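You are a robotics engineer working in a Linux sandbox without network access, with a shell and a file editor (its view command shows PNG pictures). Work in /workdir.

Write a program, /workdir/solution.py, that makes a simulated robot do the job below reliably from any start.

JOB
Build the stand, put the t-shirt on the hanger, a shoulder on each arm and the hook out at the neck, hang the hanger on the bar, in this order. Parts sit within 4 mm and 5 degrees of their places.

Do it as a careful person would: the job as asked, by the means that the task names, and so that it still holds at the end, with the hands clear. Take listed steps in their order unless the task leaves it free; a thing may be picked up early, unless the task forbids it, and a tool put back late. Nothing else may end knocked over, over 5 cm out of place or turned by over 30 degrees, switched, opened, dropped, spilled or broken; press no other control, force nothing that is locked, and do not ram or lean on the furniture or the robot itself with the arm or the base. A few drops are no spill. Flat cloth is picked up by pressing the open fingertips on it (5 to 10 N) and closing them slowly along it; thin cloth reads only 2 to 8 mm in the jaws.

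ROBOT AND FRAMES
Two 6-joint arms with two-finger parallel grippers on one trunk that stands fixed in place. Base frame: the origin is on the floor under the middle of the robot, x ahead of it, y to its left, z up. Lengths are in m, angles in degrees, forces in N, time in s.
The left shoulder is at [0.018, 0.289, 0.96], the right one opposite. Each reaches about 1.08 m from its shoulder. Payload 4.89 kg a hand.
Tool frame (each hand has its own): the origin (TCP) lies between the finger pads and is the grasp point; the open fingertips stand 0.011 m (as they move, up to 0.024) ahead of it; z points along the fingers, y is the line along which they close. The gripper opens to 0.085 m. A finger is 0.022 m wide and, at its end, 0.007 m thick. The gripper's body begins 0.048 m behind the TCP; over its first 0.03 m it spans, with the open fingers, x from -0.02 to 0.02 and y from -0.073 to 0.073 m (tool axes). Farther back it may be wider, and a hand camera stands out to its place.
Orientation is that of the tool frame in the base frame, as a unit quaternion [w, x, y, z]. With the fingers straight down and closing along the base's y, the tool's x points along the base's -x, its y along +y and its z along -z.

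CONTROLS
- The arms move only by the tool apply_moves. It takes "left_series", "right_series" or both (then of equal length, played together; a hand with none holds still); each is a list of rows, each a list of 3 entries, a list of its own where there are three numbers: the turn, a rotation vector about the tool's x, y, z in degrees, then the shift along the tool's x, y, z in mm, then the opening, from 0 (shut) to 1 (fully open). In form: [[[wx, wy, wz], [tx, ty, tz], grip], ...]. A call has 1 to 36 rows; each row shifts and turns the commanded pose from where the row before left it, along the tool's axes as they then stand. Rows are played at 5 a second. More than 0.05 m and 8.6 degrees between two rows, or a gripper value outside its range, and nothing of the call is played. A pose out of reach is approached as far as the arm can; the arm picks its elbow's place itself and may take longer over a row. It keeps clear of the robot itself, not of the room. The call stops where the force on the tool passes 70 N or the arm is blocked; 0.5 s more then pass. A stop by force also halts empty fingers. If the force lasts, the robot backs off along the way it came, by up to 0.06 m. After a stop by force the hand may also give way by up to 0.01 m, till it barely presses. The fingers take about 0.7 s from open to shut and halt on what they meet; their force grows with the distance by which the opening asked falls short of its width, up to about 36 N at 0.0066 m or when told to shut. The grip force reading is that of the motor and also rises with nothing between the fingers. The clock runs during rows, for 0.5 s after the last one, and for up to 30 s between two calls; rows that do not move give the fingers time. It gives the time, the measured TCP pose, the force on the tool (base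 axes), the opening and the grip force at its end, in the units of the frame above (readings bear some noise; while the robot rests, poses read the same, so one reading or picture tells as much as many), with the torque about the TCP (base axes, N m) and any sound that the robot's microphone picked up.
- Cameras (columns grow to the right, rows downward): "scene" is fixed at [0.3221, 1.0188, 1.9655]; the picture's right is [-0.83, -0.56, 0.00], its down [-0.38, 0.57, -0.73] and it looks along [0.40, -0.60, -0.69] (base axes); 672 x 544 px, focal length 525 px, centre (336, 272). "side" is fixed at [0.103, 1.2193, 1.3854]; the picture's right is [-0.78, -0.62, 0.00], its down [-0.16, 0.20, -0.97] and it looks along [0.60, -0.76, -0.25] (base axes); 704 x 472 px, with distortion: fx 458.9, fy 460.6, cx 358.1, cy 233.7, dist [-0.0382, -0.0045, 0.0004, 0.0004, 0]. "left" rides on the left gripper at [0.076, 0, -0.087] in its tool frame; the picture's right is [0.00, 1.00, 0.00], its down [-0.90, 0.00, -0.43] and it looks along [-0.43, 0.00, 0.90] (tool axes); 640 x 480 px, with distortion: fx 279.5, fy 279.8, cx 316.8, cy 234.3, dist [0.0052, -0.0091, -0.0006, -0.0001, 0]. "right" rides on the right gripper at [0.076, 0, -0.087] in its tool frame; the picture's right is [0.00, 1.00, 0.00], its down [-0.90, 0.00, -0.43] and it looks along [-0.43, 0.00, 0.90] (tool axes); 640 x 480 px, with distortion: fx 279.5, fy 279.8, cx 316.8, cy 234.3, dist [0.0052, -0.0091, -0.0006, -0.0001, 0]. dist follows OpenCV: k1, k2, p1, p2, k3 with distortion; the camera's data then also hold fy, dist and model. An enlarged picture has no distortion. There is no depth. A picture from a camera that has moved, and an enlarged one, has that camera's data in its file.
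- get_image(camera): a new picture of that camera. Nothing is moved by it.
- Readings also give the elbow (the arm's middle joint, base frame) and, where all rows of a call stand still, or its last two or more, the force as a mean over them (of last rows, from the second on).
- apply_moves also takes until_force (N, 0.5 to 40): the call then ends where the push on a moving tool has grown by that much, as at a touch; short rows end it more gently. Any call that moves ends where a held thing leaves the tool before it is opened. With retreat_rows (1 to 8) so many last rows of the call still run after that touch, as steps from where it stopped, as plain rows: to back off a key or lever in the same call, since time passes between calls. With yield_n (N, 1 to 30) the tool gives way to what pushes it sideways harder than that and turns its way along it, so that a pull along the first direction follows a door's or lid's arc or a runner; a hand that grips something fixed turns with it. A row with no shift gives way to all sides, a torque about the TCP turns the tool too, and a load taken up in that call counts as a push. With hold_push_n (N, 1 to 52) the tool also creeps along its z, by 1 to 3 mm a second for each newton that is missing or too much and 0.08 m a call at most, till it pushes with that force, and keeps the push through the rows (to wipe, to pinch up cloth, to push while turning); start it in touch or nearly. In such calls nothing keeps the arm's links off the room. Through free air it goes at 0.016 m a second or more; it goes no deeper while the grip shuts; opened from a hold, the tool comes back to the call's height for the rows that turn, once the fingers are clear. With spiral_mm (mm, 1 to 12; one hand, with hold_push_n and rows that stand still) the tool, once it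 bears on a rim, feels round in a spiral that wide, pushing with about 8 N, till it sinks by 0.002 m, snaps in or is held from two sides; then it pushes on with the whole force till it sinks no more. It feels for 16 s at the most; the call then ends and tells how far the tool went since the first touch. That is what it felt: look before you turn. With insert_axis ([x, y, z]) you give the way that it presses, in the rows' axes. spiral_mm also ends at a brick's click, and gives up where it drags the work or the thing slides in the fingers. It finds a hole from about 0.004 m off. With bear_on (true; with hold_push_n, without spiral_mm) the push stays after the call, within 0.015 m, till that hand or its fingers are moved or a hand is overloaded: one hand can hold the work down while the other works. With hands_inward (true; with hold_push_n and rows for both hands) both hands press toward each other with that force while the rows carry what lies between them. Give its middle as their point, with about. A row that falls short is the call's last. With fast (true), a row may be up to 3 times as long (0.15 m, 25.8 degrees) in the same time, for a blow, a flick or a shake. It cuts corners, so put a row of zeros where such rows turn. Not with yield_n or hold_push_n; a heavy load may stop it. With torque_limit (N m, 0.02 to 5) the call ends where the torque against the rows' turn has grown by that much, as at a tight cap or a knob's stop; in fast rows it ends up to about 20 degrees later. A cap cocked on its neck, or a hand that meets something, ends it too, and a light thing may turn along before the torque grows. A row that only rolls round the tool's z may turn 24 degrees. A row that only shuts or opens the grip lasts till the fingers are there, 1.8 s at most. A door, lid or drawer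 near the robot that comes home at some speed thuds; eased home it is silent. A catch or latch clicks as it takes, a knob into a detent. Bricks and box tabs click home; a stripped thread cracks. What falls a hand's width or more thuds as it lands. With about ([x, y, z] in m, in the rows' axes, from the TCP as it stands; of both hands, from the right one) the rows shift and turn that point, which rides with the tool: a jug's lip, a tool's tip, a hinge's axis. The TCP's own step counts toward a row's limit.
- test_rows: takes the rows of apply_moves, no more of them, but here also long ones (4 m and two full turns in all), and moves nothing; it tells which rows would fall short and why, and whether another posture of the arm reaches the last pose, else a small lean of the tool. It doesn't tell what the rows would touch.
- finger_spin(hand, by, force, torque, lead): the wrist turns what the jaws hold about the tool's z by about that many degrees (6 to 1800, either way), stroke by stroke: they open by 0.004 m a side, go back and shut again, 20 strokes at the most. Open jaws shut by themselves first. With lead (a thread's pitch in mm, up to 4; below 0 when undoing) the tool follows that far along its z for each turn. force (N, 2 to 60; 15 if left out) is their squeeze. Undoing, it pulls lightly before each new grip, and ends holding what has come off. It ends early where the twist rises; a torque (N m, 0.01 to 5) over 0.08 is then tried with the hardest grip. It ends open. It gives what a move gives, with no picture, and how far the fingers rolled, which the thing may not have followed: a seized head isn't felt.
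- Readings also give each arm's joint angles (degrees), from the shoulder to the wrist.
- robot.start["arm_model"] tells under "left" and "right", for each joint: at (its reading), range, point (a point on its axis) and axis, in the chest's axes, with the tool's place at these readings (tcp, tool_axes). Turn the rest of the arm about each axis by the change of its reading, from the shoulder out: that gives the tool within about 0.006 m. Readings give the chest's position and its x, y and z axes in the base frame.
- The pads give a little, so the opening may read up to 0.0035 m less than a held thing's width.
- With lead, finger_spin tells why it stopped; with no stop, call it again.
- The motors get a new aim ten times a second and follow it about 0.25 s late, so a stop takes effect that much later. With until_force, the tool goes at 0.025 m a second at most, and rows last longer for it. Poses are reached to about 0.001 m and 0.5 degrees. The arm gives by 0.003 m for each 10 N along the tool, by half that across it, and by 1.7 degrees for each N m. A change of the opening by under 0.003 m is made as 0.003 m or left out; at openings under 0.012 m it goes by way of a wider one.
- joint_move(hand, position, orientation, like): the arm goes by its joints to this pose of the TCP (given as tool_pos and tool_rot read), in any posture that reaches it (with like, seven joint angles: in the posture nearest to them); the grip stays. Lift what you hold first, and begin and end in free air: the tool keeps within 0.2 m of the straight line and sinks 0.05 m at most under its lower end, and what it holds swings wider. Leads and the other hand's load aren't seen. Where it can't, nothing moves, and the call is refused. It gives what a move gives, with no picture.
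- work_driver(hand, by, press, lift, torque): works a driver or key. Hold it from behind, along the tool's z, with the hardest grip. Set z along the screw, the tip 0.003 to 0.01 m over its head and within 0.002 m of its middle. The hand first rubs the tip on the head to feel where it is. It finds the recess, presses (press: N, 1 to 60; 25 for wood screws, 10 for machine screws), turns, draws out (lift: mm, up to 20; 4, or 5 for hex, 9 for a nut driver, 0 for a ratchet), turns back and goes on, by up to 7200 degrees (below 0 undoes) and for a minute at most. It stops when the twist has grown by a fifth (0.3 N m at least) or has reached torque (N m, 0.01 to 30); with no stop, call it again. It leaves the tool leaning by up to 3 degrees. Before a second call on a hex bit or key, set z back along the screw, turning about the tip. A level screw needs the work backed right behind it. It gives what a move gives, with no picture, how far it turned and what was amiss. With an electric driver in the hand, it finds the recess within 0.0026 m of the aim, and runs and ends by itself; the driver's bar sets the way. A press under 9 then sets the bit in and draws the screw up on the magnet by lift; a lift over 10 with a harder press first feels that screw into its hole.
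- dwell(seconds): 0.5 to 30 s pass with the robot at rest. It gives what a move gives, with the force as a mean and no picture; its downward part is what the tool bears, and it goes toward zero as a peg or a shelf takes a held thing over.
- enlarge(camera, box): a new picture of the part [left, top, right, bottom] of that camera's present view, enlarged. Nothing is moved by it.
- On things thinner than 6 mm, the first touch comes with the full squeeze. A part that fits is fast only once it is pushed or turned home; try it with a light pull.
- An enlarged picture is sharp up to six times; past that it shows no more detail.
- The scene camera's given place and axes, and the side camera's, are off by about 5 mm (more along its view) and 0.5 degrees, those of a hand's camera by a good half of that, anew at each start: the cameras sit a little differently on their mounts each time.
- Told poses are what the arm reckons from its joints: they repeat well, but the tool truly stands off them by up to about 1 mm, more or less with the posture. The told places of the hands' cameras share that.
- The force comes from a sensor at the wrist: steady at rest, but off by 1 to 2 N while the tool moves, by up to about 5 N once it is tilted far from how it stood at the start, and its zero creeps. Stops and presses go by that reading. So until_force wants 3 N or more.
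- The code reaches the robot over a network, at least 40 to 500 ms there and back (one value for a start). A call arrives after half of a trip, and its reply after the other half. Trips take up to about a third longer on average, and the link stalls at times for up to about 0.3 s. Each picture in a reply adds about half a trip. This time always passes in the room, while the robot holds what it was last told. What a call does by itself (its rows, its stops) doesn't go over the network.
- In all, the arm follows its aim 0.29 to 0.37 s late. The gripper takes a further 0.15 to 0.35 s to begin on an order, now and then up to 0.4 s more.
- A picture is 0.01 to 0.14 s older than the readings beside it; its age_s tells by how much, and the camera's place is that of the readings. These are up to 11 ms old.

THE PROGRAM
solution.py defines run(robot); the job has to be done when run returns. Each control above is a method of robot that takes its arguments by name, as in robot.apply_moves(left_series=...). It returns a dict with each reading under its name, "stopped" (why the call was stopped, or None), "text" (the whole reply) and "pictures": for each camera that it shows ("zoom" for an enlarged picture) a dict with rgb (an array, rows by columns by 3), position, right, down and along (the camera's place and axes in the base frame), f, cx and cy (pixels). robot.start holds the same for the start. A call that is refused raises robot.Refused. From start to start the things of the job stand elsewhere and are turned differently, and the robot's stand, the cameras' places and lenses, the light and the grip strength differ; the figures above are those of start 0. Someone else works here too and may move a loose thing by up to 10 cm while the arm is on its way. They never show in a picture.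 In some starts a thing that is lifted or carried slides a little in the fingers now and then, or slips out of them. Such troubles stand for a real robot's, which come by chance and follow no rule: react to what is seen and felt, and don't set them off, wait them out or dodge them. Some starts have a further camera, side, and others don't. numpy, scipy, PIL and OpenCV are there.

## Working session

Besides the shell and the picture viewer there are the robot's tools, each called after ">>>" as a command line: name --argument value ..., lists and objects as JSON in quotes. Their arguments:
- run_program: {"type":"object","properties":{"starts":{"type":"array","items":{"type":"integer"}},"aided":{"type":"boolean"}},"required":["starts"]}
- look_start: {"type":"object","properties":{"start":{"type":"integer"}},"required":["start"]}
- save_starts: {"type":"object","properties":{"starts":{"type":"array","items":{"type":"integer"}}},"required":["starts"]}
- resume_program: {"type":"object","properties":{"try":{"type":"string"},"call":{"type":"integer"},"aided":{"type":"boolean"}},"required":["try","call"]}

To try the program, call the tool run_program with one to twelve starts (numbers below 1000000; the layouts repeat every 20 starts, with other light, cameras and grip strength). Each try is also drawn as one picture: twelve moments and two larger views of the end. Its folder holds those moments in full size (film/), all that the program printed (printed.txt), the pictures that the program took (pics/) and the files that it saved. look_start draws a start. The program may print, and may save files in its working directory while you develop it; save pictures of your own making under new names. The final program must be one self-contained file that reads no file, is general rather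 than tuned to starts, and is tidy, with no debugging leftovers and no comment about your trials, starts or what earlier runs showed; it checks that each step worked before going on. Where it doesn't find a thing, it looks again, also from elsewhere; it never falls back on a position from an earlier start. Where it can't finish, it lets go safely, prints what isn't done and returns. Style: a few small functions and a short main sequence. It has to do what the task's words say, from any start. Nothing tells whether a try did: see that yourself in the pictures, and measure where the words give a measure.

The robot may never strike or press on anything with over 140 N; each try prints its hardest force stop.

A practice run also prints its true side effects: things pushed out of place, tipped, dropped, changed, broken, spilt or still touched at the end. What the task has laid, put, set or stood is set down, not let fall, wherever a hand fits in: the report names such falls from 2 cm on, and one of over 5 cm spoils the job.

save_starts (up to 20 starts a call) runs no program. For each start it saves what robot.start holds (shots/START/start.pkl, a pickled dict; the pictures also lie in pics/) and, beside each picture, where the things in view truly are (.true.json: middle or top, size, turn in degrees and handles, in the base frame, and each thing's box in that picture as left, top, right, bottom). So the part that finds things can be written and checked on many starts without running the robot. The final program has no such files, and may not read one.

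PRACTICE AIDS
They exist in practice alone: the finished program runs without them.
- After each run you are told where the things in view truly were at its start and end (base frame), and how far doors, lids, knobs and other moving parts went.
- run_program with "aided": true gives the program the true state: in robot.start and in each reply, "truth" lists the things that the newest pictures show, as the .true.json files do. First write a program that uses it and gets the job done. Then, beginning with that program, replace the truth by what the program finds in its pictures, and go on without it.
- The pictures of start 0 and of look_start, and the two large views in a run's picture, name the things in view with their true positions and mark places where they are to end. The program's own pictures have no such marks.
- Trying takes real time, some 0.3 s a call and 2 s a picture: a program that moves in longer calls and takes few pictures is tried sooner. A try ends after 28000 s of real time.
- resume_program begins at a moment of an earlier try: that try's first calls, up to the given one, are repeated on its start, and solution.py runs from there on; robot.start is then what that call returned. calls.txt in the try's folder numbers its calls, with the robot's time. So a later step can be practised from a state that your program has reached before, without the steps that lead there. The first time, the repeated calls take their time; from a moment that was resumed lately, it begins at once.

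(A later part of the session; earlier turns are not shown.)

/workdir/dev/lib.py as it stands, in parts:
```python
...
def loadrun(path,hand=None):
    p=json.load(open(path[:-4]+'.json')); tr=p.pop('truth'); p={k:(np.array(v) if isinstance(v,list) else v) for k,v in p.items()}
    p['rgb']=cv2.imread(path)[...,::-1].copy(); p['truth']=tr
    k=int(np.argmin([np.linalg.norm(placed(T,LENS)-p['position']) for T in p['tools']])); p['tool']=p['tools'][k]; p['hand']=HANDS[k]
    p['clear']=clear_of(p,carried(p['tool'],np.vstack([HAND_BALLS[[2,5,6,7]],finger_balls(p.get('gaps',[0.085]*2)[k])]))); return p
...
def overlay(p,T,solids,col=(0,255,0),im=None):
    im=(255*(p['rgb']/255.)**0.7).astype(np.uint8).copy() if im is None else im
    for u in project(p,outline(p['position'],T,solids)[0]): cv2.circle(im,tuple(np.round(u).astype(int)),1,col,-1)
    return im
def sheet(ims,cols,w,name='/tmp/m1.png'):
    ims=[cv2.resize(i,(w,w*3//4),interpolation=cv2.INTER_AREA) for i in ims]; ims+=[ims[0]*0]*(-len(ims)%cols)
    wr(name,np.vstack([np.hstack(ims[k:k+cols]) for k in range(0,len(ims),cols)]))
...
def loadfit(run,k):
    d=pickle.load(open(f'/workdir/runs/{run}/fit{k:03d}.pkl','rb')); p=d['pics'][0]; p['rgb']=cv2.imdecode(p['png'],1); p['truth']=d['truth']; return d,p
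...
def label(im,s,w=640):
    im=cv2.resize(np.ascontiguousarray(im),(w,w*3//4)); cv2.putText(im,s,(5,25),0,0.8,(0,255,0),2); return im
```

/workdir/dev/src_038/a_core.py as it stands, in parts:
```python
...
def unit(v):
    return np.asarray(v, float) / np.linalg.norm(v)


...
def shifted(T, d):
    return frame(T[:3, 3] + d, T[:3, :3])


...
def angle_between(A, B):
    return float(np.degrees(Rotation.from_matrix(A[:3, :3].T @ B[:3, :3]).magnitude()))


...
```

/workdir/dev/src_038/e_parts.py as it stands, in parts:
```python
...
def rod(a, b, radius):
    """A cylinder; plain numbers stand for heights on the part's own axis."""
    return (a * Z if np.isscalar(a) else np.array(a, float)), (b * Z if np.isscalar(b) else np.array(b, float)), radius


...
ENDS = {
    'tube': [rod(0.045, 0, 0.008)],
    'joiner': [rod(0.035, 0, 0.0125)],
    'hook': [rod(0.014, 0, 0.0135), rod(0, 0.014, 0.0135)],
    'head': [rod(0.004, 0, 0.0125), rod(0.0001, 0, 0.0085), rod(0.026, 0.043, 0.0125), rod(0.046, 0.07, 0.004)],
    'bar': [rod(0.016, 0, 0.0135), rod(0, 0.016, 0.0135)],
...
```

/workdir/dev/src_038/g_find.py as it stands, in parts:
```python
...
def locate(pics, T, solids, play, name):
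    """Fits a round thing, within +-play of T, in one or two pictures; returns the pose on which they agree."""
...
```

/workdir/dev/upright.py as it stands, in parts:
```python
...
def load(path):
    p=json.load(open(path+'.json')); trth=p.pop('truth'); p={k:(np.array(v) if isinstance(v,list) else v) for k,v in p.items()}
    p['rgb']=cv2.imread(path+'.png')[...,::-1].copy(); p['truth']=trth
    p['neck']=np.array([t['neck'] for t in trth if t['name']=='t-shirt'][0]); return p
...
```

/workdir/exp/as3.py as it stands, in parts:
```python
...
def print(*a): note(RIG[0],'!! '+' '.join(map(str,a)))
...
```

```bash
cd /workdir && awk -F't=' '{split($2,a,"]"); if (a[1]>640) print}' runs/038_start346/log.txt | cut -c11-330; cat src/b_kin.py; ls runs/038_start347; ls runs/034_start313 | head -30; cat runs/034_start313/printed.txt | tail -5
```

```text
t=664.4]   mouth [-0.9,-0.4,-1.1] end [0.6,0.3,0.8] 0.3deg #78:69 68 68 71 67 50 67 51
t=677.2]   pecks -11.1 
t=685.0] == right head unseen home z 1.3737 F [-2.4  3.6  1.8]
t=701.2] pick right bar 0.92 err unseen gap 0.0151 
t=729.9]   mouth [1.5,2.8,-0.4] end [-0.0,-0.4,0.2] 1.7deg #86:80 81 71 72 87 87
t=738.5]   mouth [-1.9,-2.7,0.7] end [0.2,-0.8,1.7] 1.1deg #92:58 66 58 68 87 90 90 91
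t=746.0]   pecks -9.9 
t=786.7]   pecks 2.4,-4.0,2.6,3.0,2.3,3.1,1.6 dT [ 0.02 -0.06  0.01] 
t=791.1] !! the part does not go in; trying again 
t=817.5]   not at its place: bar unseen found 1 
t=832.9] pick right bar 0.83 err unseen gap 0.0156 
t=856.7] travel left to [0.92 0.16 1.49] None at [ 12.2   8.  112.6 210.3  91.6 -89.5]: '1.86 times; it has an f, cx and cy of its own' #100:40 34 35 44 45 92 92
t=856.7] !! the left hand cannot reach [0.92 0.16 1.49]; trying again 
t=869.7] !! no room to set the bar down; trying again 
t=869.7] !! no room to set the bar down; trying again 
t=869.7] !! no room to set the bar down; trying again 
t=869.7] !! no room to set the bar down; not done: build the stand, put the shirt on the hanger, hang the hanger on the bar, set the loaded stand true 
t=876.3] state  


# ---------------------------------------------------------------- the arms

SHOULDER = np.array([0.06, 0.42, 0.96])
UPPER, FORE, OFFSET, WRIST, HAND_LENGTH = 0.425, 0.392, 0.134, 0.1, 0.242
TOOL_AT_ZERO = np.array([[-1.0, 0, 0], [0, 0, -1], [0, -1, 0]])
LIMITS = np.array([[-170, 170], [-95, 112], [2, 164], [-66, 273], [-170, 170], [-175, 175]], float)
MIRROR = np.diag([1.0, -1, 1, 1])


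def rot(k, degrees):
    c, s = np.cos(np.radians(degrees)), np.sin(np.radians(degrees))
    i, j = (k + 1) % 3, (k + 2) % 3
    R = np.eye(3)
    R[i, i], R[i, j], R[j, i], R[j, j] = c, -s, s, c
    return R


def links(hand, q):
    """Tool pose and the corner points of the arm for six joint angles."""
    R1 = rot(2, -q[0])
    R2 = R1 @ rot(1, q[1])
    R3 = R2 @ rot(1, q[2])
    R4 = R3 @ rot(1, -q[3])
    R = R4 @ rot(0, q[4]) @ rot(1, q[5]) @ TOOL_AT_ZERO
    out = R1[:, 1]
    elbow = SHOULDER + UPPER * R2[:, 2]
    fore = elbow + FORE * R3[:, 2]
    knee = fore - OFFSET * out
    wrist = knee + WRIST * R4[:, 0]
    T = frame(wrist + HAND_LENGTH * R[:, 2], R)
    points = np.array([SHOULDER - 0.138 * out, elbow - 0.138 * out, elbow - 0.007 * out, fore - 0.007 * out, knee, wrist])
    return (T, points) if hand == 'left' else (MIRROR @ T @ MIRROR, points * [1, -1, 1])


def joints_for(hand, T, flip=1):
    """Joint angles that reach T with the elbow up, or None; `flip` picks the wrist's side."""
    T = T if hand == 'left' else MIRROR @ T @ MIRROR
    w = T[:3, 3] - HAND_LENGTH * T[:3, 2] - SHOULDER
    radius = np.hypot(w[0], w[1])
    if radius < OFFSET + 0.01:
        return None
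    swing = np.degrees(np.arctan2(w[1], w[0]) + np.arcsin(OFFSET / radius))
    R1 = rot(2, -swing)
    w, R = R1 @ w, R1 @ T[:3, :3] @ TOOL_AT_ZERO.T
    q5 = flip * np.degrees(np.arccos(np.clip(R[1, 1], -1, 1)))
    pitch = np.arctan2(flip * R[0, 1], flip * R[2, 1])
    q6 = np.degrees(np.arctan2(flip * R[1, 0], -flip * R[1, 2]))
    x, z = w[0] - WRIST * np.cos(pitch), w[2] + WRIST * np.sin(pitch)
    c = (x * x + z * z - UPPER ** 2 - FORE ** 2) / (2 * UPPER * FORE)
    if abs(c) > 1:
        return None
    q3 = np.arccos(c)
    q2 = np.arctan2(x, z) - np.arctan2(FORE * np.sin(q3), UPPER + FORE * np.cos(q3))
    q4 = wrap(np.degrees(q2 + q3 - pitch) - 103.5) + 103.5
    return np.array([-swing, np.degrees(q2), np.degrees(q3), q4, q5, q6])


def slack(q):
    """How far, in degrees, a posture is from the joints' ends, the stretched elbow and lined-up axes."""
    if q is None:
        return -100.0
    ahead = np.sin(np.radians([q[1], q[1] + q[2], 90 + q[1] + q[2] - q[3]])) @ [UPPER, FORE, WRIST]
    return float(min(*(q - LIMITS[:, 0]), *(LIMITS[:, 1] - q), q[2] - 12, abs(q[4]) - 15, 165 - abs(q[4]), 400 * (ahead - 0.08)))
calls.txt
film
film.png
fit001.pkl
fit002.pkl
fit003.pkl
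fit004.pkl
fit005.pkl
fit006.pkl
fit007.pkl
fit008.pkl
fit009.pkl
fit010.pkl
fit011.pkl
fit012.pkl
fit013.pkl
fit014.pkl
fit015.pkl
fit016.pkl
fit017.pkl
fit018.pkl
fit019.pkl
fit020.pkl
fit021.pkl
fit022.pkl
fit023.pkl
fit024.pkl
fit025.pkl
fit026.pkl
fit027.pkl
fit028.pkl
log.txt
miss1146.json
miss1146.png
miss1202.json
miss1202.png
miss1401.json
miss1401.png
miss1455.json
miss1455.png
miss622.json
miss622.png
miss894.json
miss894.png
miss950.json
miss950.png
pics
printed.txt
solution.py
calls.txt
film
film.png
fit001.pkl
fit002.pkl
fit003.pkl
fit004.pkl
fit005.pkl
fit006.pkl
fit007.pkl
fit008.pkl
fit009.pkl
fit010.pkl
fit011.pkl
fit012.pkl
fit013.pkl
fit014.pkl
fit015.pkl
fit016.pkl
fit017.pkl
fit018.pkl
fit019.pkl
fit020.pkl
fit021.pkl
fit022.pkl
fit023.pkl
fit024.pkl
fit025.pkl
fit026.pkl
fit027.pkl
```

View /workdir/runs/038_start347/film.png

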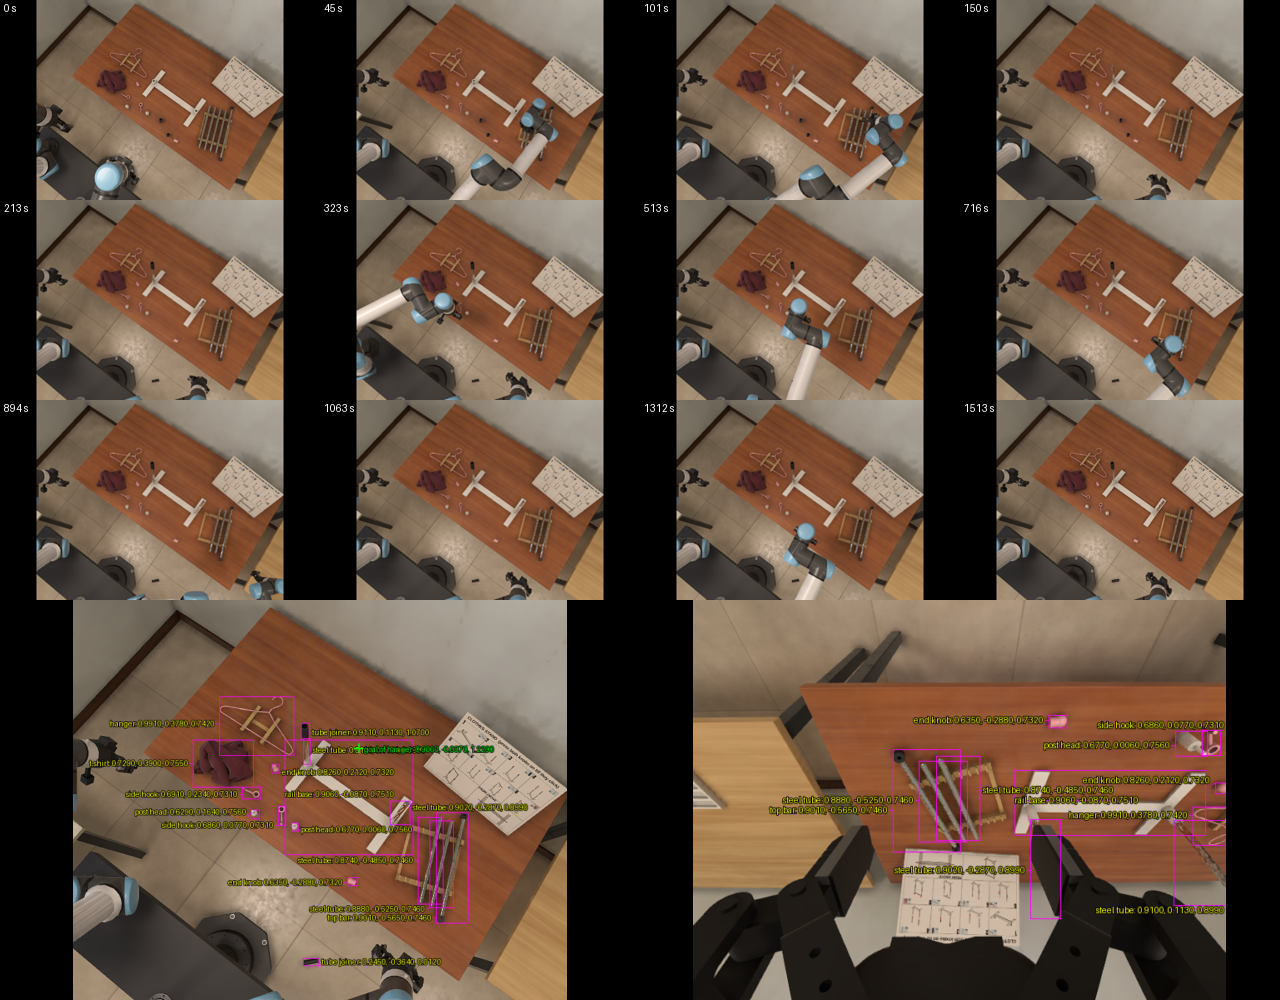

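```bash
cd /workdir && python3 - <<'E'
import pickle,glob
s=pickle.load(open(sorted(glob.glob('shots/*/start.pkl'))[0],'rb'))
m=s['arm_model']['left']
print(m if not isinstance(m,dict) else {k:v for k,v in m.items()})
E
grep -H -B3 -A2 "thud" runs/03[48]*/log.txt runs/03[0-3]*/log.txt | cut -c6-220 | sed 's/log.txt.\[..:..:..//' | head -150
```

```text
{'at': [17.73, -5.55, 0.0, 50.33, 44.76, 90.0, 17.75], 'range': [[-170.0, 170.0], [-95.0, 112.0], [0.0, 0.0], [2.0, 164.0], [-66.0, 273.0], [-170.0, 170.0], [-175.0, 175.0]], 'point': [[0.06, 0.42, 0.0], [0.018, 0.2886, 0.0], [0.018, 0.2886, 0.0], [0.0187, 0.4259, 0.423], [0.2817, 0.3418, 0.7012], [0.243, 0.2208, 0.7012], [0.3383, 0.1904, 0.6012]], 'axis': [[0.0, 0.0, -1.0], [0.3046, 0.9525, 0.0], [0.0, 0.0, 0.0], [0.3046, 0.9525, 0.0], [-0.3046, -0.9525, 0.0], [0.9525, -0.3046, -0.0004], [0.0004, -0.0002, 1.0]], 'slides': [False, False, False, False, False, False, False], 'tcp': [0.3382, 0.1904, 0.4592], 'tool_axes': [[-1.0, -0.0003, 0.0004], [-0.0003, 1.0, 0.0002], [-0.0004, 0.0002, -1.0]]}
034_start312/ t=440.3]   pecks -10.1 
034_start312/ t=462.1] == left hook unseen home z 1.1081 F [ 2.9  0.9 -0.6]
034_start312/ t=478.4] pick left hook 0.94 err unseen gap 0.0268 
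034_start312/ t=482.2]    stop stopped in row 15 (left hand): the held thing left the tool; the commanded pose is now the measured one ['heard: thud'] 
034_start312/ t=482.2] travel left to [0.66 0.01 1.14] [ 20.34  20.22  72.54 109.64  78.87 147.24] at [ 18.2  25.7  79.3 108.8  86.5  79.1]: 'clock: 482.2\nleft_tool_pos: [0.6579, 0.0673, 1.007]\nle
034_start312/ t=482.2] !! the left hand did not get there: stopped in row 15 (left hand): the held thing left the tool; the commanded pose is now the measured one; trying again 

034_start313/ t=384.7]    stop stopped in row 6 (right hand): the held thing left the tool; the commanded pose is now the measured one [] 
034_start313/ t=384.7] travel right to [ 0.66 -0.    1.14] [ 20.49  20.44  72.05 109.26  79.02 -32.79] at [ 22.3  25.9  82.9 124.9  87.6  -5.9]: 'clock: 384.7\nleft_tool_pos: [0.4993, 0.4996, 1.1193
034_start313/ t=384.7] !! the right hand did not get there: stopped in row 6 (right hand): the held thing left the tool; the commanded pose is now the measured one; trying again 
034_start313/ t=388.3]    stop None ['heard: thud, thud, thud, thud'] 
034_start313/ t=423.1] pick right hook 0.91 err unseen gap 0.0274 
034_start313/ t=457.3]   mouth [1.5,0.1,-1.5] end [-0.3,1.1,1.4] 1.8deg #61:69 60 67 66 71 74 74 81

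034_start314/ t=244.7]   pecks -9.8 
034_start314/ t=252.2] == left joiner unseen home z 1.0320 F [1.8 0.2 1.1]
034_start314/ t=268.6] pick right joiner 0.83 err unseen gap 0.0247 #44:89
034_start314/ t=270.4]    stop stopped in row 6 (right hand): the held thing left the tool; the commanded pose is now the measured one ['heard: thud'] 
034_start314/ t=270.4] travel right to [ 0.82 -0.14  1.16] [  8.18  24.27  75.05 138.73  82.37  -9.42] at [  8.5  26.9  85.4 151.6  81.7  -9.9]: 'clock: 270.4\nleft_tool_pos: [0.4997, 0.4981, 1.1214
034_start314/ t=270.4] !! the right hand did not get there: stopped in row 6 (right hand): the held thing left the tool; the commanded pose is now the measured one; trying again 

034_start315/ t=483.8]   pecks -10.6 
034_start315/ t=504.7] == right hook unseen home z 1.1091 F [ 0.3 -2.   1.4]
034_start315/ t=519.0] pick right head 0.84 err unseen gap 0.0249 
034_start315/ t=520.6]    stop stopped in row 5 (right hand): the held thing left the tool; the commanded pose is now the measured one ['heard: thud'] 
034_start315/ t=520.6] travel right to [ 0.66 -0.    1.15] [ 23.47  23.34  64.66 102.32  87.11 -11.06] at [ 20.3  24.3  82.9 121.8  87.2 -11.4]: 'clock: 520.6\nleft_tool_pos: [0.5, 0.4992, 1.1187]\n
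034_start315/ t=520.6] !! the right hand did not get there: stopped in row 5 (right hand): the held thing left the tool; the commanded pose is now the measured one; trying again 
034_start315/ t=524.2]    stop None ['heard: thud, thud'] 
034_start315/ t=558.0] pick right head 0.82 err unseen gap 0.0249 
034_start315/ t=589.0]   mouth [-0.1,2.8,0.7] end [-0.6,-1.0,3.6] 1.9deg #75:75 48 76 58 83 45 87 54

034_start322/ t=183.6]   not at its place: joiner unseen found 0 #28:51
034_start322/ t=185.1]   not at its place: joiner unseen found 0 #29:49
034_start322/ t=196.7] pick right joiner 0.84 err unseen gap 0.0232 #30:90
034_start322/ t=199.2]    stop stopped in row 9 (right hand): the held thing left the tool; the commanded pose is now the measured one ['heard: thud'] 
034_start322/ t=199.2] travel right to [ 0.81 -0.29  1.16] [ -2.62  18.19  83.45 140.91  81.87  -9.51] at [ -2.6  17.8  84.  141.4  82.1  -9.2]: 'clock: 199.2\nleft_tool_pos: [0.4988, 0.4988, 1.1202
034_start322/ t=199.2] !! the right hand did not get there: stopped in row 9 (right hand): the held thing left the tool; the commanded pose is now the measured one; trying again 

034_start331/ t=1076.8] off 0.030 true None edge -0.208 
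034_start331/ t=1091.1] measure_hook [0.6,-0.0,-0.0] [ 0.   1.9 -0. ] gaps 0.0848 0.0047 neckR [None] tcp [-39,-0,40] FL [-1.78 -2.5  -2.72] #125:53
034_start331/ t=1091.1] !! the shirt does not sit on both arms of the hanger; not done: put the shirt on the hanger, hang the hanger on the bar, set the loaded stand true 
034_start331/ t=1101.7]    stop None ['heard: thud'] 
034_start331/ t=1112.3] state  

038_start347/ t=210.3]    stop stopped in row 5 (right hand): the held thing left the tool; the commanded pose is now the measured one [] #28:93
038_start347/ t=210.3] pick right joiner 0.93 err unseen gap 0.0 
038_start347/ t=210.3] !! the joiner slipped; trying again 
038_start347/ t=213.1]    stop None ['heard: thud'] 
038_start347/ t=472.5] !! no joiner is to be had; trying again 
038_start347/ t=622.4]   not at its place: joiner unseen found 0 

030_start301/ t=376.3]   pecks -10.3 
030_start301/ t=383.6] == right tube [1,1,0] y-99 t180 home z 1.0739 F [ 1.7  1.3 -0.4]
030_start301/ t=398.9] pick right hook 0.79 err [-2,1,-0] y-164 t2 gap 0.0267 
030_start301/ t=403.0]    stop stopped in row 17 (right hand): the held thing left the tool; the commanded pose is now the measured one ['heard: thud'] 
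030_start301/ t=403.0] travel right to [ 0.66 -0.01  1.14] [ 20.35  20.18  72.41 109.25  78.87 146.87] at [ 20.6  23.8  72.6 107.7  80.6 123.4]: 'clock: 403.0\nleft_tool_pos: [0.5026, 0.5001, 1.1196
030_start301/ t=403.0] !! the right hand did not get there: stopped in row 17 (right hand): the held thing left the tool; the commanded pose is now the measured one; trying again 

030_start302/ t=1196.4] off 0.008 true 0.003 edge -0.222 
030_start302/ t=1196.4] centre_shirt gaps 0.0853 0.0047 neckR [78,5,68] tcp [-29,-1,52] FL [-0.87  1.12  1.96] hanger [1,-1,1] tilt 4 dyaw 1 neckH [3,4,-47] sl ['219,30,-214', '-243,-3,-205'] 
030_start302/ t=1200.0] rail off -7.2 yaw -0.4 true [-2.6,0.8,1.0] 0.6 #147:44
030_start302/ t=1216.6]    stop None ['heard: thud'] 
030_start302/ t=1225.0] rail off 23.2 yaw -0.6 true [27.4,0.6,0.0] -0.4 #148:44
030_start302/ t=1238.5] adjust gaps 0.0425 0.0248 neckR [-268,435,471] 
```

```bash
cd /workdir && echo far; grep -H "pecks.*dT" runs/02[5-9]*/log.txt runs/03*/log.txt | sed -E 's/runs\/([0-9]+)_start([0-9]+).*pecks ([^ ]*) dT (.*)/\1_\2 \3 \4/' | cut -c1-90 | paste - - ; echo other; grep -H "pecks" runs/03*/log.txt | grep -v dT | sed -E 's/runs\/([0-9]+)_start([0-9]+).*t=([0-9]+).*pecks ([^ ]*).*/\1_\2@\3 \4/' | grep , | paste - - - -; grep -h "pecks" runs/03*/log.txt | grep -v dT | sed -E 's/.*pecks ([^ ]*).*/\1/' | grep -v , | awk '{printf "%d\n",$1}' | sort -n | uniq -c | paste -s
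```

```text
far
025_24 -8.1 [-0.01  0.15 -0.11] 	026_39 -6.0 [-0.03 -0.02 -0.07] 
026_40 2.3,3.2,1.7,-7.7 [ 0.   -0.03 -0.01] 	026_44 1.0,1.7,1.8,1.5,1.2,1.8,1.9 [ 0.01  0.03 -0.13] 
026_44 -6.6 [ 0.   -0.08  0.05] 	030_300 -7.3 [ 0.03 -0.03  0.  ] 
030_301 -7.0 [ 0.    0.01 -0.02] 	030_302 -8.0 [0.01 0.04 0.03] 
030_303 -5.0 [-0.01 -0.05 -0.06] 	030_304 -8.9 [-0.01 -0.04 -0.02] 
030_305 -8.1 [-0.01 -0.12 -0.03] 	030_306 -7.8 [-0.01 -0.07  0.04] 
030_307 -7.1 [ 0.02  0.05 -0.01] 	030_309 -6.9 [ 0.02 -0.02  0.08] 
030_310 -6.7 [-0.08 -0.16  0.03] 	034_313 -7.6 [0.01 0.01 0.09] 
034_314 -6.6 [0.03 0.   0.09] 	034_316 -7.4 [ 0.   -0.04  0.03] 
034_317 3.0,-5.1 [-0.04 -0.12 -0.02] 	034_318 -7.7 [-0.01 -0.1  -0.01] 
034_319 -5.5 [-0.02 -0.06 -0.09] 	034_325 -6.2 [0.   0.04 0.07] 
034_328 1.9,-4.8 [ 0.   -0.03  0.06] 	034_331 -6.2 [-0.01  0.05 -0.07] 
038_342 -6.1 [-0.02 -0.06 -0.09] 	038_344 -6.3 [-0.03 -0.06 -0.01] 
038_345 3.0,2.3,2.1,-4.5 [-0.02 -0.11  0.03] 	038_346 2.4,-4.0,2.6,3.0,2.3,3.1,1.6 [ 0.02 -0.06  0.01] 
038_348 -7.2 [-0.01  0.02 -0.04] 	038_349 2.6,-5.5 [-0.01  0.02  0.02] 
038_350 -6.6 [-0.04 -0.12 -0.07] 	038_351 -7.5 [-0.02  0.14 -0.12] 
other
030_300@457 3.1,3.0,2.8,2.9,3.0,2.9,3.0	030_300@645 2.3,-9.9	030_301@160 -4.1,-4.0,-4.4,-3.8,-4.1,-10.4	030_302@617 2.6,2.2,2.7,2.8,-9.0
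030_303@777 3.9,4.0,4.1,3.9,4.1,3.7,3.8	030_304@142 0.7,0.9,-9.9	030_306@507 1.0,1.3,-10.1	030_307@308 0.9,1.3,-10.4
030_307@805 1.8,1.6,1.6,-5.3	030_309@433 0.5,0.6,0.1,0.3,0.3,0.5,0.3	030_309@820 3.4,3.3,3.4,3.2,3.6,3.2,3.4	030_310@677 -1.9,-9.4
030_311@217 2.4,2.4,-11.0	030_311@344 1.3,1.3,1.6,1.2,1.4,-10.0	034_315@604 1.1,-9.2	034_316@549 2.3,-10.2
034_319@686 4.2,4.2,4.1,4.2,4.2,4.2,4.1	034_325@765 1.4,1.5,1.6,1.4,1.3,1.5,1.4	034_325@808 2.3,2.3,2.5,2.5,2.0,2.2,1.9	034_328@103 0.7,-9.7
034_328@174 0.6,-10.0	034_328@723 2.7,-8.7	034_331@243 1.3,-9.5	034_331@656 1.7,-10.4
034_331@785 1.1,-6.0	038_342@762 0.2,-9.1	038_349@135 -0.2,-9.0	038_350@144 1.7,1.7,-10.5
038_351@837 6.0,6.0,6.1,6.0,5.8,5.6,5.8			
     13 -11	    198 -10	    129 -9	      5 -8	      3 -7	     25 -6	     21 -5
```

```bash
cd /workdir && awk -F't=' '{split($2,a,"]"); if (a[1]>760 && a[1]<930) print}' runs/038_start351/log.txt | cut -c11-200; grep -hE "mouth" runs/038*/log.txt -B0 | wc -l; for r in 342 344 345 348 349 350; do grep -A3 "pick .* knob" runs/038_start$r/log.txt | grep mouth | cut -c11-120; done; python3 - <<'E'
exec(open('dev/lib.py').read())
run='038_start351'; ims=[]
for path in sorted(glob.glob(f'runs/{run}/fit*.pkl')):
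    k=int(path[-7:-4]); d=pickle.load(open(path,'rb')); s=d['solids']
    if len(d['shifts'])!=2 or abs(np.linalg.norm(d['shifts'][0])-0.004)>1e-6 or s[0][2]!=0.0104: continue
    d,p=loadfit(run,k); m,_=loadfit(run,k-4)
    im=overlay(p,d['R'],s); im=overlay(p,m['R'],m['solids'],(255,0,0),im)
    ims.append(label(im,str(k)))
sheet(ims[:6],2,640)
E
```

```text
t=760.5]   pecks -7.5 dT [-0.02  0.14 -0.12] 
t=789.5] pick left knob 0.93 err unseen gap 0.0248 home z 1.4169 F [ 5.8 -3.6  7.2]
t=802.2]   mouth [0.2,1.2,0.6] end [2.1,-0.7,4.4] 1.6deg #107:63 52 68 61 91 60 90 75
t=837.1]   pecks 6.0,6.0,6.1,6.0,5.8,5.6,5.8 
t=838.6] !! the part does not go in; trying again 
t=846.6]   mouth [-2.0,-0.1,0.6] end [-1.8,0.5,-5.7] 0.7deg #115:66 58 73 62 82 65 89 75
t=858.1]   pecks -6.0 
t=863.3]    stop stopped in row 22 (left hand): the force on the tool changed by as much as was asked; the commanded pose now l ['heard: snap'] 
t=889.6] pick right knob 0.92 err unseen gap 0.0248 home z 1.4324 F [ 6.9 -5.  10. ]
t=901.5]   mouth [-12.0,-0.6,0.2] end [0.7,-0.7,-1.6] 1.1deg #123:71 54 78 62 87 76 88 85
t=905.1]   mouth [-12.3,-0.6,-0.4] end [-0.5,0.3,-0.4] 0.0deg #131:73 54 78 59 90 76 90 82
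t=917.1]   pecks -7.0 
t=924.0]    stop stopped in row 21 (right hand): the force on the tool changed by as much as was asked; the commanded pose now  ['heard: snap'] 
277
t=812.4]   mouth [0.6,-0.2,0.4] end [-0.4,0.2,-1.3] 1.9deg #99:69 53 78 58 89 60 89 68
t=868.6]   mouth [-1.6,-2.5,0.1] end [0.8,-0.9,0.2] 0.9deg #107:77 47 77 56 87 70 88 77
t=873.2]   mouth [-0.1,0.3,0.9] end [1.3,-0.4,1.0] 0.7deg #107:79 59 72 64 89 65 89 69
t=934.0]   mouth [-20.4,-0.0,0.6] end [-1.5,-1.1,-2.2] 1.7deg #115:45 49 53 55 85 79 87 84
t=938.5]   mouth [-20.7,-0.5,0.7] end [-0.2,-0.4,-0.0] 0.5deg #123:56 54 56 59 88 76 88 81
t=926.5]   mouth [-0.1,2.3,0.0] end [0.6,0.7,-1.1] 0.9deg #107:75 53 69 62 91 62 92 71
t=984.4]   mouth [-12.8,-5.2,-0.6] end [2.0,1.2,-0.3] 0.5deg #115:71 58 78 62 90 76 91 81
t=989.3]   mouth [-12.6,-4.8,-1.1] end [-0.7,0.1,-0.1] 1.5deg #123:69 58 75 64 91 79 92 80
t=780.8]   mouth [-0.0,-0.7,-0.1] end [-1.1,-1.0,-1.6] 1.6deg #99:68 58 73 60 90 72 92 74
t=861.8]   mouth [2.3,-1.0,0.6] end [0.5,1.3,-0.8] 1.6deg #107:70 53 72 60 89 67 90 72
t=748.5]   mouth [0.1,-4.1,-0.5] end [-1.6,1.4,-2.6] 0.4deg #109:73 57 73 59 90 62 91 68
t=800.4]   mouth [-17.2,-0.5,0.7] end [-1.6,1.7,-0.0] 2.3deg #117:69 50 73 60 87 66 88 75
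t=804.2]   mouth [-17.4,-0.4,1.1] end [-0.3,-0.1,0.1] 1.7deg #125:73 46 69 56 90 64 90 74
t=749.1]   mouth [-0.9,0.6,1.1] end [-2.0,0.8,-1.7] 1.5deg #107:65 55 73 59 91 75 89 79
t=799.9]   mouth [0.9,0.1,0.7] end [0.2,-1.3,-0.2] 0.5deg #115:73 48 71 57 87 66 89 75
```

View /tmp/m1.png

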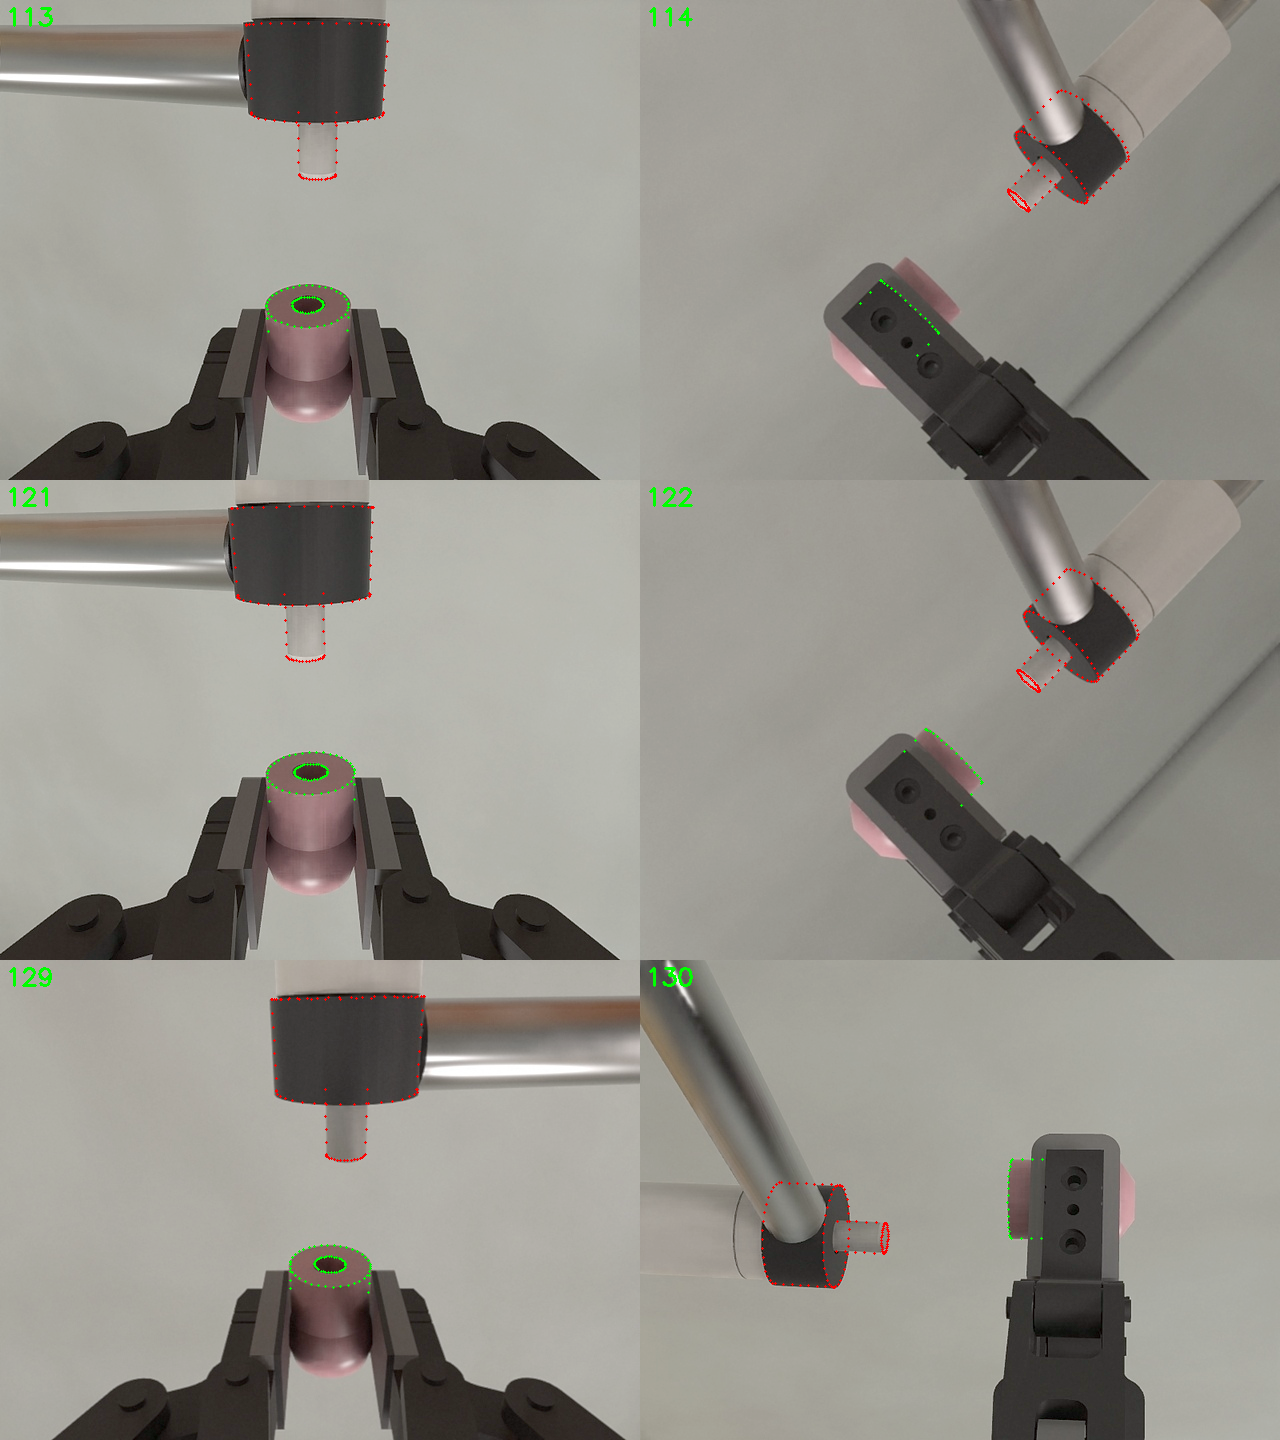

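```bash
cd /workdir && cat > /tmp/kn2.py <<'E'
exec(open('dev/lib.py').read())
V={'now':ENDS['knob'][:2],'dome':ENDS['knob'][:2]+[rod(0.028,0.0312,0.0052)]}
rng=np.random.default_rng(0)
for run in sorted(glob.glob('runs/'+sys.argv[1])):
  run=run[5:]; last=None
  for path in sorted(glob.glob(f'runs/{run}/fit*.pkl')):
    k=int(path[-7:-4]); d=pickle.load(open(path,'rb')); s=d['solids']
    if s[0][2]==0.0104 and len(d['shifts'])==3 and abs(np.linalg.norm(d['shifts'][0])-0.014)<1e-6:
        d,p=loadfit(run,k); d2,p2=loadfit(run,k+1); out=[]
        _ef=edge_fit; offs=[0*Z,[.004,0,.004],[-.004,0,-.004]]
        for n,sol in V.items():
            sc=[]
            def edge_fit(*a,**kw):
                r=_ef(*a,**kw); sc.append(r[0]); return max(r[0],0.5),r[1]
            o=n
            for off in offs:
                R=locate([p,p2],shifted(d['T'],off),sol,[0.014,0.014,0.012],'h')
                o+=f" {min(sc[-2:]):.2f}[{','.join(f'{x*1000:.1f}' for x in (R-d['T'])[:3,3])}]{angle_between(R,d['T']):.1f}"
            out.append(o)
        edge_fit=_ef
        print(run[-3:],k,' | '.join(out),unit(d['T'][:3,3]-p2['position'])[2].round(2))
E
python3 /tmp/kn2.py '038_*' & python3 /tmp/kn2.py '034_*' > /tmp/o2.txt; wait; cat /tmp/o2.txt
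```

```text
342 103 now 0.68[-0.4,0.2,-1.3]2.0 0.68[-0.4,0.2,-1.3]2.1 0.68[-0.4,0.2,-1.3]2.0 | dome 0.68[-0.1,0.3,-0.8]0.5 0.67[0.4,0.1,-0.6]0.8 0.67[0.7,-0.2,-0.7]1.7 -0.07
342 111 now 0.76[0.9,-0.9,0.3]1.1 0.77[0.8,-0.9,0.2]1.1 0.76[0.8,-0.9,0.2]1.4 | dome 0.66[1.2,-1.0,0.7]2.0 0.66[1.2,-1.1,0.8]1.9 0.66[1.2,-1.0,0.7]2.0 -0.08
344 111 now 0.69[1.3,-0.4,1.0]1.0 0.69[1.2,-0.5,0.9]0.3 0.69[1.3,-0.5,1.0]0.4 | dome 0.68[1.6,-0.6,1.5]1.1 0.67[1.7,-0.5,1.4]1.2 0.67[1.8,-0.5,1.5]1.1 -0.07
344 119 now 0.85[-1.4,-1.1,-2.2]1.7 0.85[-1.5,-1.1,-2.1]1.4 0.85[-1.4,-1.1,-2.2]1.7 | dome 0.73[-1.6,-1.2,-2.0]0.8 0.73[-1.5,-1.2,-2.0]0.8 0.73[-1.6,-1.2,-2.0]0.7 -0.07
344 127 now 0.82[-0.2,-0.4,-0.0]0.5 0.82[-0.2,-0.4,-0.0]0.5 0.82[-0.2,-0.4,-0.1]0.6 | dome 0.73[-0.5,-0.0,0.1]1.8 0.74[-0.4,0.0,0.2]1.7 0.74[-0.4,-0.0,0.1]1.8 -0.07
345 111 now 0.70[0.9,0.6,-1.3]0.9 0.76[4.4,0.5,4.9]1.7 0.70[1.3,0.6,-1.0]1.1 | dome 0.64[0.7,1.1,-0.7]1.5 0.64[0.7,1.0,-0.6]1.5 0.64[0.6,1.0,-0.7]1.7 -0.08
345 119 now 0.80[2.0,1.2,-0.3]0.5 0.81[2.1,1.2,-0.3]0.2 0.81[2.1,1.2,-0.3]0.4 | dome 0.71[2.4,1.4,0.2]5.3 0.70[1.5,1.1,-0.1]5.5 0.70[1.8,0.9,-0.2]4.2 -0.08
345 127 now 0.80[-0.7,0.1,-0.1]1.3 0.80[-0.7,0.1,-0.1]1.3 0.81[-0.6,0.1,-0.1]1.2 | dome 0.73[-0.8,-0.1,0.2]2.1 0.73[-0.7,-0.1,0.1]3.9 0.73[-0.7,-0.1,0.2]3.7 -0.09
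348 103 now 0.71[-1.2,-1.3,-1.5]1.6 0.72[-0.9,-1.4,-1.5]1.4 0.72[-0.8,-1.3,-1.5]1.4 | dome 0.69[-0.4,-1.2,-1.1]3.4 0.69[-0.4,-1.1,-1.1]3.3 0.69[-0.5,-1.4,-1.0]4.3 -0.08
348 111 now 0.73[0.5,1.3,-0.7]1.9 0.73[0.7,1.3,-0.7]1.1 0.73[0.5,1.2,-0.8]1.7 | dome 0.70[0.5,1.1,-0.5]3.1 0.70[0.5,1.1,-0.5]4.2 0.70[0.5,1.1,-0.5]3.8 -0.08
349 113 now 0.68[-1.2,1.2,-2.6]0.3 0.68[-1.4,1.3,-2.7]1.0 0.68[-1.4,1.3,-2.7]0.7 | dome 0.66[-0.6,1.1,-2.2]1.0 0.67[-1.2,1.2,-2.1]3.0 0.67[-1.0,1.2,-2.2]0.2 -0.09
349 121 now 0.76[-1.6,1.7,-0.0]2.3 0.75[-1.6,1.7,0.0]2.2 0.76[-1.6,1.7,0.0]2.2 | dome 0.70[-1.9,1.7,0.0]1.9 0.70[-1.9,1.7,0.0]2.1 0.69[-1.9,1.7,0.1]1.9 -0.08
349 129 now 0.73[-0.3,-0.1,0.1]1.4 0.74[-0.3,0.1,0.1]1.6 0.74[-0.2,-0.1,0.1]1.2 | dome 0.71[0.2,0.2,0.5]0.9 0.70[0.3,0.0,0.5]0.8 0.70[0.2,0.1,0.5]0.9 -0.07
350 111 now 0.78[-2.0,0.7,-1.7]1.5 0.79[-2.0,0.8,-1.7]1.5 0.79[-1.9,0.7,-1.7]1.5 | dome 0.66[-1.5,0.7,-1.1]5.5 0.66[-1.6,0.6,-1.1]5.7 0.67[-1.7,0.5,-1.2]4.5 -0.09
350 119 now 0.75[0.2,-1.3,-0.2]0.5 0.74[0.2,-1.5,-0.2]0.5 0.75[0.3,-1.3,-0.2]0.7 | dome 0.63[0.2,-1.5,-0.1]1.2 0.63[0.3,-1.5,-0.1]1.5 0.64[0.2,-1.6,-0.1]1.5 -0.08
351 111 now 0.75[2.1,-0.7,4.4]1.4 0.70[-0.1,-0.6,-1.1]0.0 0.70[-0.0,-0.6,-1.1]0.2 | dome 0.64[0.5,-0.6,-0.6]1.2 0.64[0.6,-0.6,-0.7]1.4 0.64[0.5,-0.6,-0.6]1.2 -0.09
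351 119 now 0.74[-1.8,0.5,-5.7]0.8 0.74[-1.8,0.5,-5.8]1.2 0.74[-1.8,0.5,-5.7]0.9 | dome 0.70[-2.2,0.1,-5.4]2.0 0.69[-1.2,-0.3,-5.2]2.3 0.71[-2.3,0.2,-5.5]2.1 -0.09
351 127 now 0.85[0.6,-0.8,-1.6]1.2 0.86[0.7,-0.9,-1.6]1.1 0.86[0.6,-0.7,-1.6]1.1 | dome 0.68[0.7,-1.1,-1.5]1.8 0.68[0.7,-1.1,-1.5]1.7 0.69[0.6,-1.1,-1.5]1.9 -0.09
351 135 now 0.82[-0.5,0.3,-0.4]0.6 0.82[-0.5,0.3,-0.4]0.6 0.82[-0.5,0.3,-0.4]0.6 | dome 0.64[-0.6,-0.1,-0.2]0.9 0.64[-0.6,-0.1,-0.2]0.8 0.64[-0.6,-0.1,-0.3]0.9 -0.09
313 111 now 0.71[0.1,0.5,-1.4]0.0 0.71[0.1,0.5,-1.3]0.0 0.71[0.2,0.5,-1.4]0.0 | dome 0.65[0.3,-0.1,-0.8]3.7 0.65[0.3,-0.1,-0.8]4.3 0.64[0.8,0.2,-0.8]5.6 -0.11
314 127 now 0.75[1.5,-0.7,-0.2]1.5 0.74[1.5,-0.7,-0.2]1.5 0.75[1.5,-0.7,-0.2]1.5 | dome 0.64[3.5,-1.0,0.9]2.2 0.64[3.6,-0.7,0.9]2.1 0.64[2.6,-0.8,0.5]1.2 -0.11
314 135 now 0.76[1.1,-1.3,-1.1]7.6 0.76[1.1,-1.2,-1.1]7.7 0.69[4.2,-0.2,0.9]6.1 | dome 0.48[-0.1,-2.0,-1.2]4.0 0.54[-9.5,-6.4,-3.8]4.4 0.50[1.2,-1.5,-1.0]4.9 -0.37
316 104 now 0.71[-1.4,0.5,-2.3]1.3 0.71[-1.5,0.5,-2.4]1.5 0.71[-1.4,0.5,-2.4]1.5 | dome 0.71[-1.6,0.7,-2.1]2.0 0.71[-1.5,1.0,-2.1]1.8 0.70[-1.5,1.0,-2.1]2.0 -0.1
316 112 now 0.82[0.3,-0.2,-1.5]0.8 0.82[0.2,-0.2,-1.5]0.9 0.82[0.3,-0.2,-1.5]0.8 | dome 0.68[0.2,-0.1,-1.3]3.3 0.68[0.1,0.1,-1.4]1.4 0.68[0.3,-0.1,-1.3]3.3 -0.12
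316 120 now 0.81[-0.8,-0.2,1.2]1.0 0.81[-0.9,-0.2,1.1]0.9 0.81[-0.8,-0.2,1.1]1.0 | dome 0.67[-0.9,-0.3,1.4]1.2 0.66[-1.1,-0.2,1.4]3.8 0.67[-0.9,-0.2,1.4]3.7 -0.13
317 103 now 0.70[-0.4,-0.1,0.2]1.4 0.71[-0.5,-0.1,0.1]1.4 0.70[0.0,-0.1,0.2]0.9 | dome 0.69[-0.0,0.4,0.6]3.3 0.69[-0.0,0.4,0.6]3.4 0.69[-0.0,0.5,0.6]3.2 -0.12
317 111 now 0.78[-0.4,2.1,-0.6]1.5 0.80[0.1,2.2,-0.5]0.9 0.80[0.2,2.3,-0.5]1.0 | dome 0.73[0.7,2.3,-0.0]4.5 0.73[0.7,2.2,0.0]4.3 0.73[0.8,2.2,-0.0]4.4 -0.12
318 111 now 0.71[2.3,0.8,1.1]2.1 0.71[2.2,0.7,1.2]2.9 0.71[2.2,0.8,1.1]2.2 | dome 0.51[1.4,0.5,-0.4]2.0 0.51[1.1,0.7,-0.4]1.3 0.49[-14.7,5.4,-9.5]3.8 -0.38
318 119 now 0.74[0.4,-0.8,-0.4]1.1 0.74[0.4,-0.9,-0.4]1.0 0.74[0.4,-0.8,-0.4]1.1 | dome 0.68[0.8,-1.0,-0.1]3.2 0.69[0.3,-1.1,-0.3]3.3 0.69[0.7,-0.9,-0.2]3.3 -0.1
319 123 now 0.80[1.3,-0.8,-2.1]0.7 0.80[1.4,-0.8,-2.1]1.7 0.80[1.3,-0.8,-2.1]0.7 | dome 0.62[1.5,-0.7,-1.5]0.9 0.62[1.3,-0.7,-1.5]1.1 0.62[1.5,-0.7,-1.4]1.5 -0.14
319 131 now 0.74[1.4,0.9,1.3]2.3 0.74[1.4,0.9,1.2]2.3 0.74[1.3,0.9,1.3]2.3 | dome 0.66[1.5,0.9,1.4]4.9 0.67[1.9,0.9,1.5]5.1 0.67[1.9,0.9,1.5]5.0 -0.11
325 103 now 0.70[2.1,0.2,-1.3]1.6 0.70[2.2,0.2,-1.3]1.6 0.70[2.3,0.3,-1.3]1.8 | dome 0.50[-1.7,1.6,-2.4]4.2 0.50[-1.6,1.6,-2.4]4.2 0.50[-2.0,1.5,-2.3]3.8 -0.39
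325 111 now 0.70[1.5,-0.2,0.5]0.4 0.71[-2.8,1.6,-0.9]1.4 0.71[-2.8,1.6,-0.9]1.5 | dome 0.54[-3.0,1.7,-1.4]1.7 0.54[-3.1,1.3,-1.2]3.3 0.54[-3.1,1.3,-1.2]3.2 -0.39
325 119 now 0.70[-3.6,1.4,-1.8]0.8 0.70[-3.5,1.3,-1.8]1.2 0.70[-3.5,1.4,-1.8]1.2 | dome 0.53[-3.4,1.5,-1.7]1.9 0.53[-3.3,1.6,-1.7]2.0 0.53[-3.4,1.6,-1.7]2.0 -0.39
325 127 now 0.78[-1.0,0.3,-2.2]0.4 0.78[-0.9,0.3,-2.2]0.5 0.78[-0.9,0.3,-2.1]0.9 | dome 0.78[-0.5,0.0,-1.8]4.5 0.78[-0.5,-0.0,-1.9]4.3 0.78[-0.5,-0.0,-1.8]4.4 -0.11
328 103 now 0.74[0.7,0.5,-1.4]0.5 0.75[0.7,0.5,-1.4]0.6 0.74[0.7,0.6,-1.5]0.4 | dome 0.63[1.2,0.6,-0.7]1.3 0.64[0.8,0.4,-1.0]3.1 0.63[1.2,0.6,-0.7]1.3 -0.11
328 111 now 0.80[2.4,-1.1,-0.7]0.6 0.80[2.4,-1.0,-0.8]0.7 0.80[2.4,-1.0,-0.7]0.6 | dome 0.58[2.8,-1.0,-0.3]1.2 0.57[1.8,-0.8,-2.8]2.1 0.61[2.5,-0.7,-0.3]0.9 -0.11
328 119 now 0.79[-0.3,0.2,0.1]0.7 0.79[-0.4,0.3,0.1]0.5 0.79[-0.3,0.3,0.2]0.6 | dome 0.60[0.1,0.4,0.4]1.4 0.61[-0.6,0.2,0.3]1.8 0.65[-0.2,0.7,0.5]1.3 -0.11
331 103 now 0.75[2.7,-1.5,0.3]3.8 0.75[2.7,-1.3,0.2]3.2 0.75[2.6,-1.5,0.3]3.7 | dome 0.52[2.2,-1.5,0.7]2.3 0.52[2.2,-1.5,0.7]2.2 0.53[2.5,-0.7,0.5]4.0 -0.38
331 111 now 0.86[-0.6,-1.0,-2.7]1.2 0.86[-0.6,-1.2,-2.6]1.1 0.86[-0.6,-1.2,-2.7]1.2 | dome 0.60[-0.5,-0.8,-2.3]1.7 0.61[-1.9,-0.8,-4.6]5.5 0.61[-0.6,-0.8,-2.5]1.9 -0.11
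```

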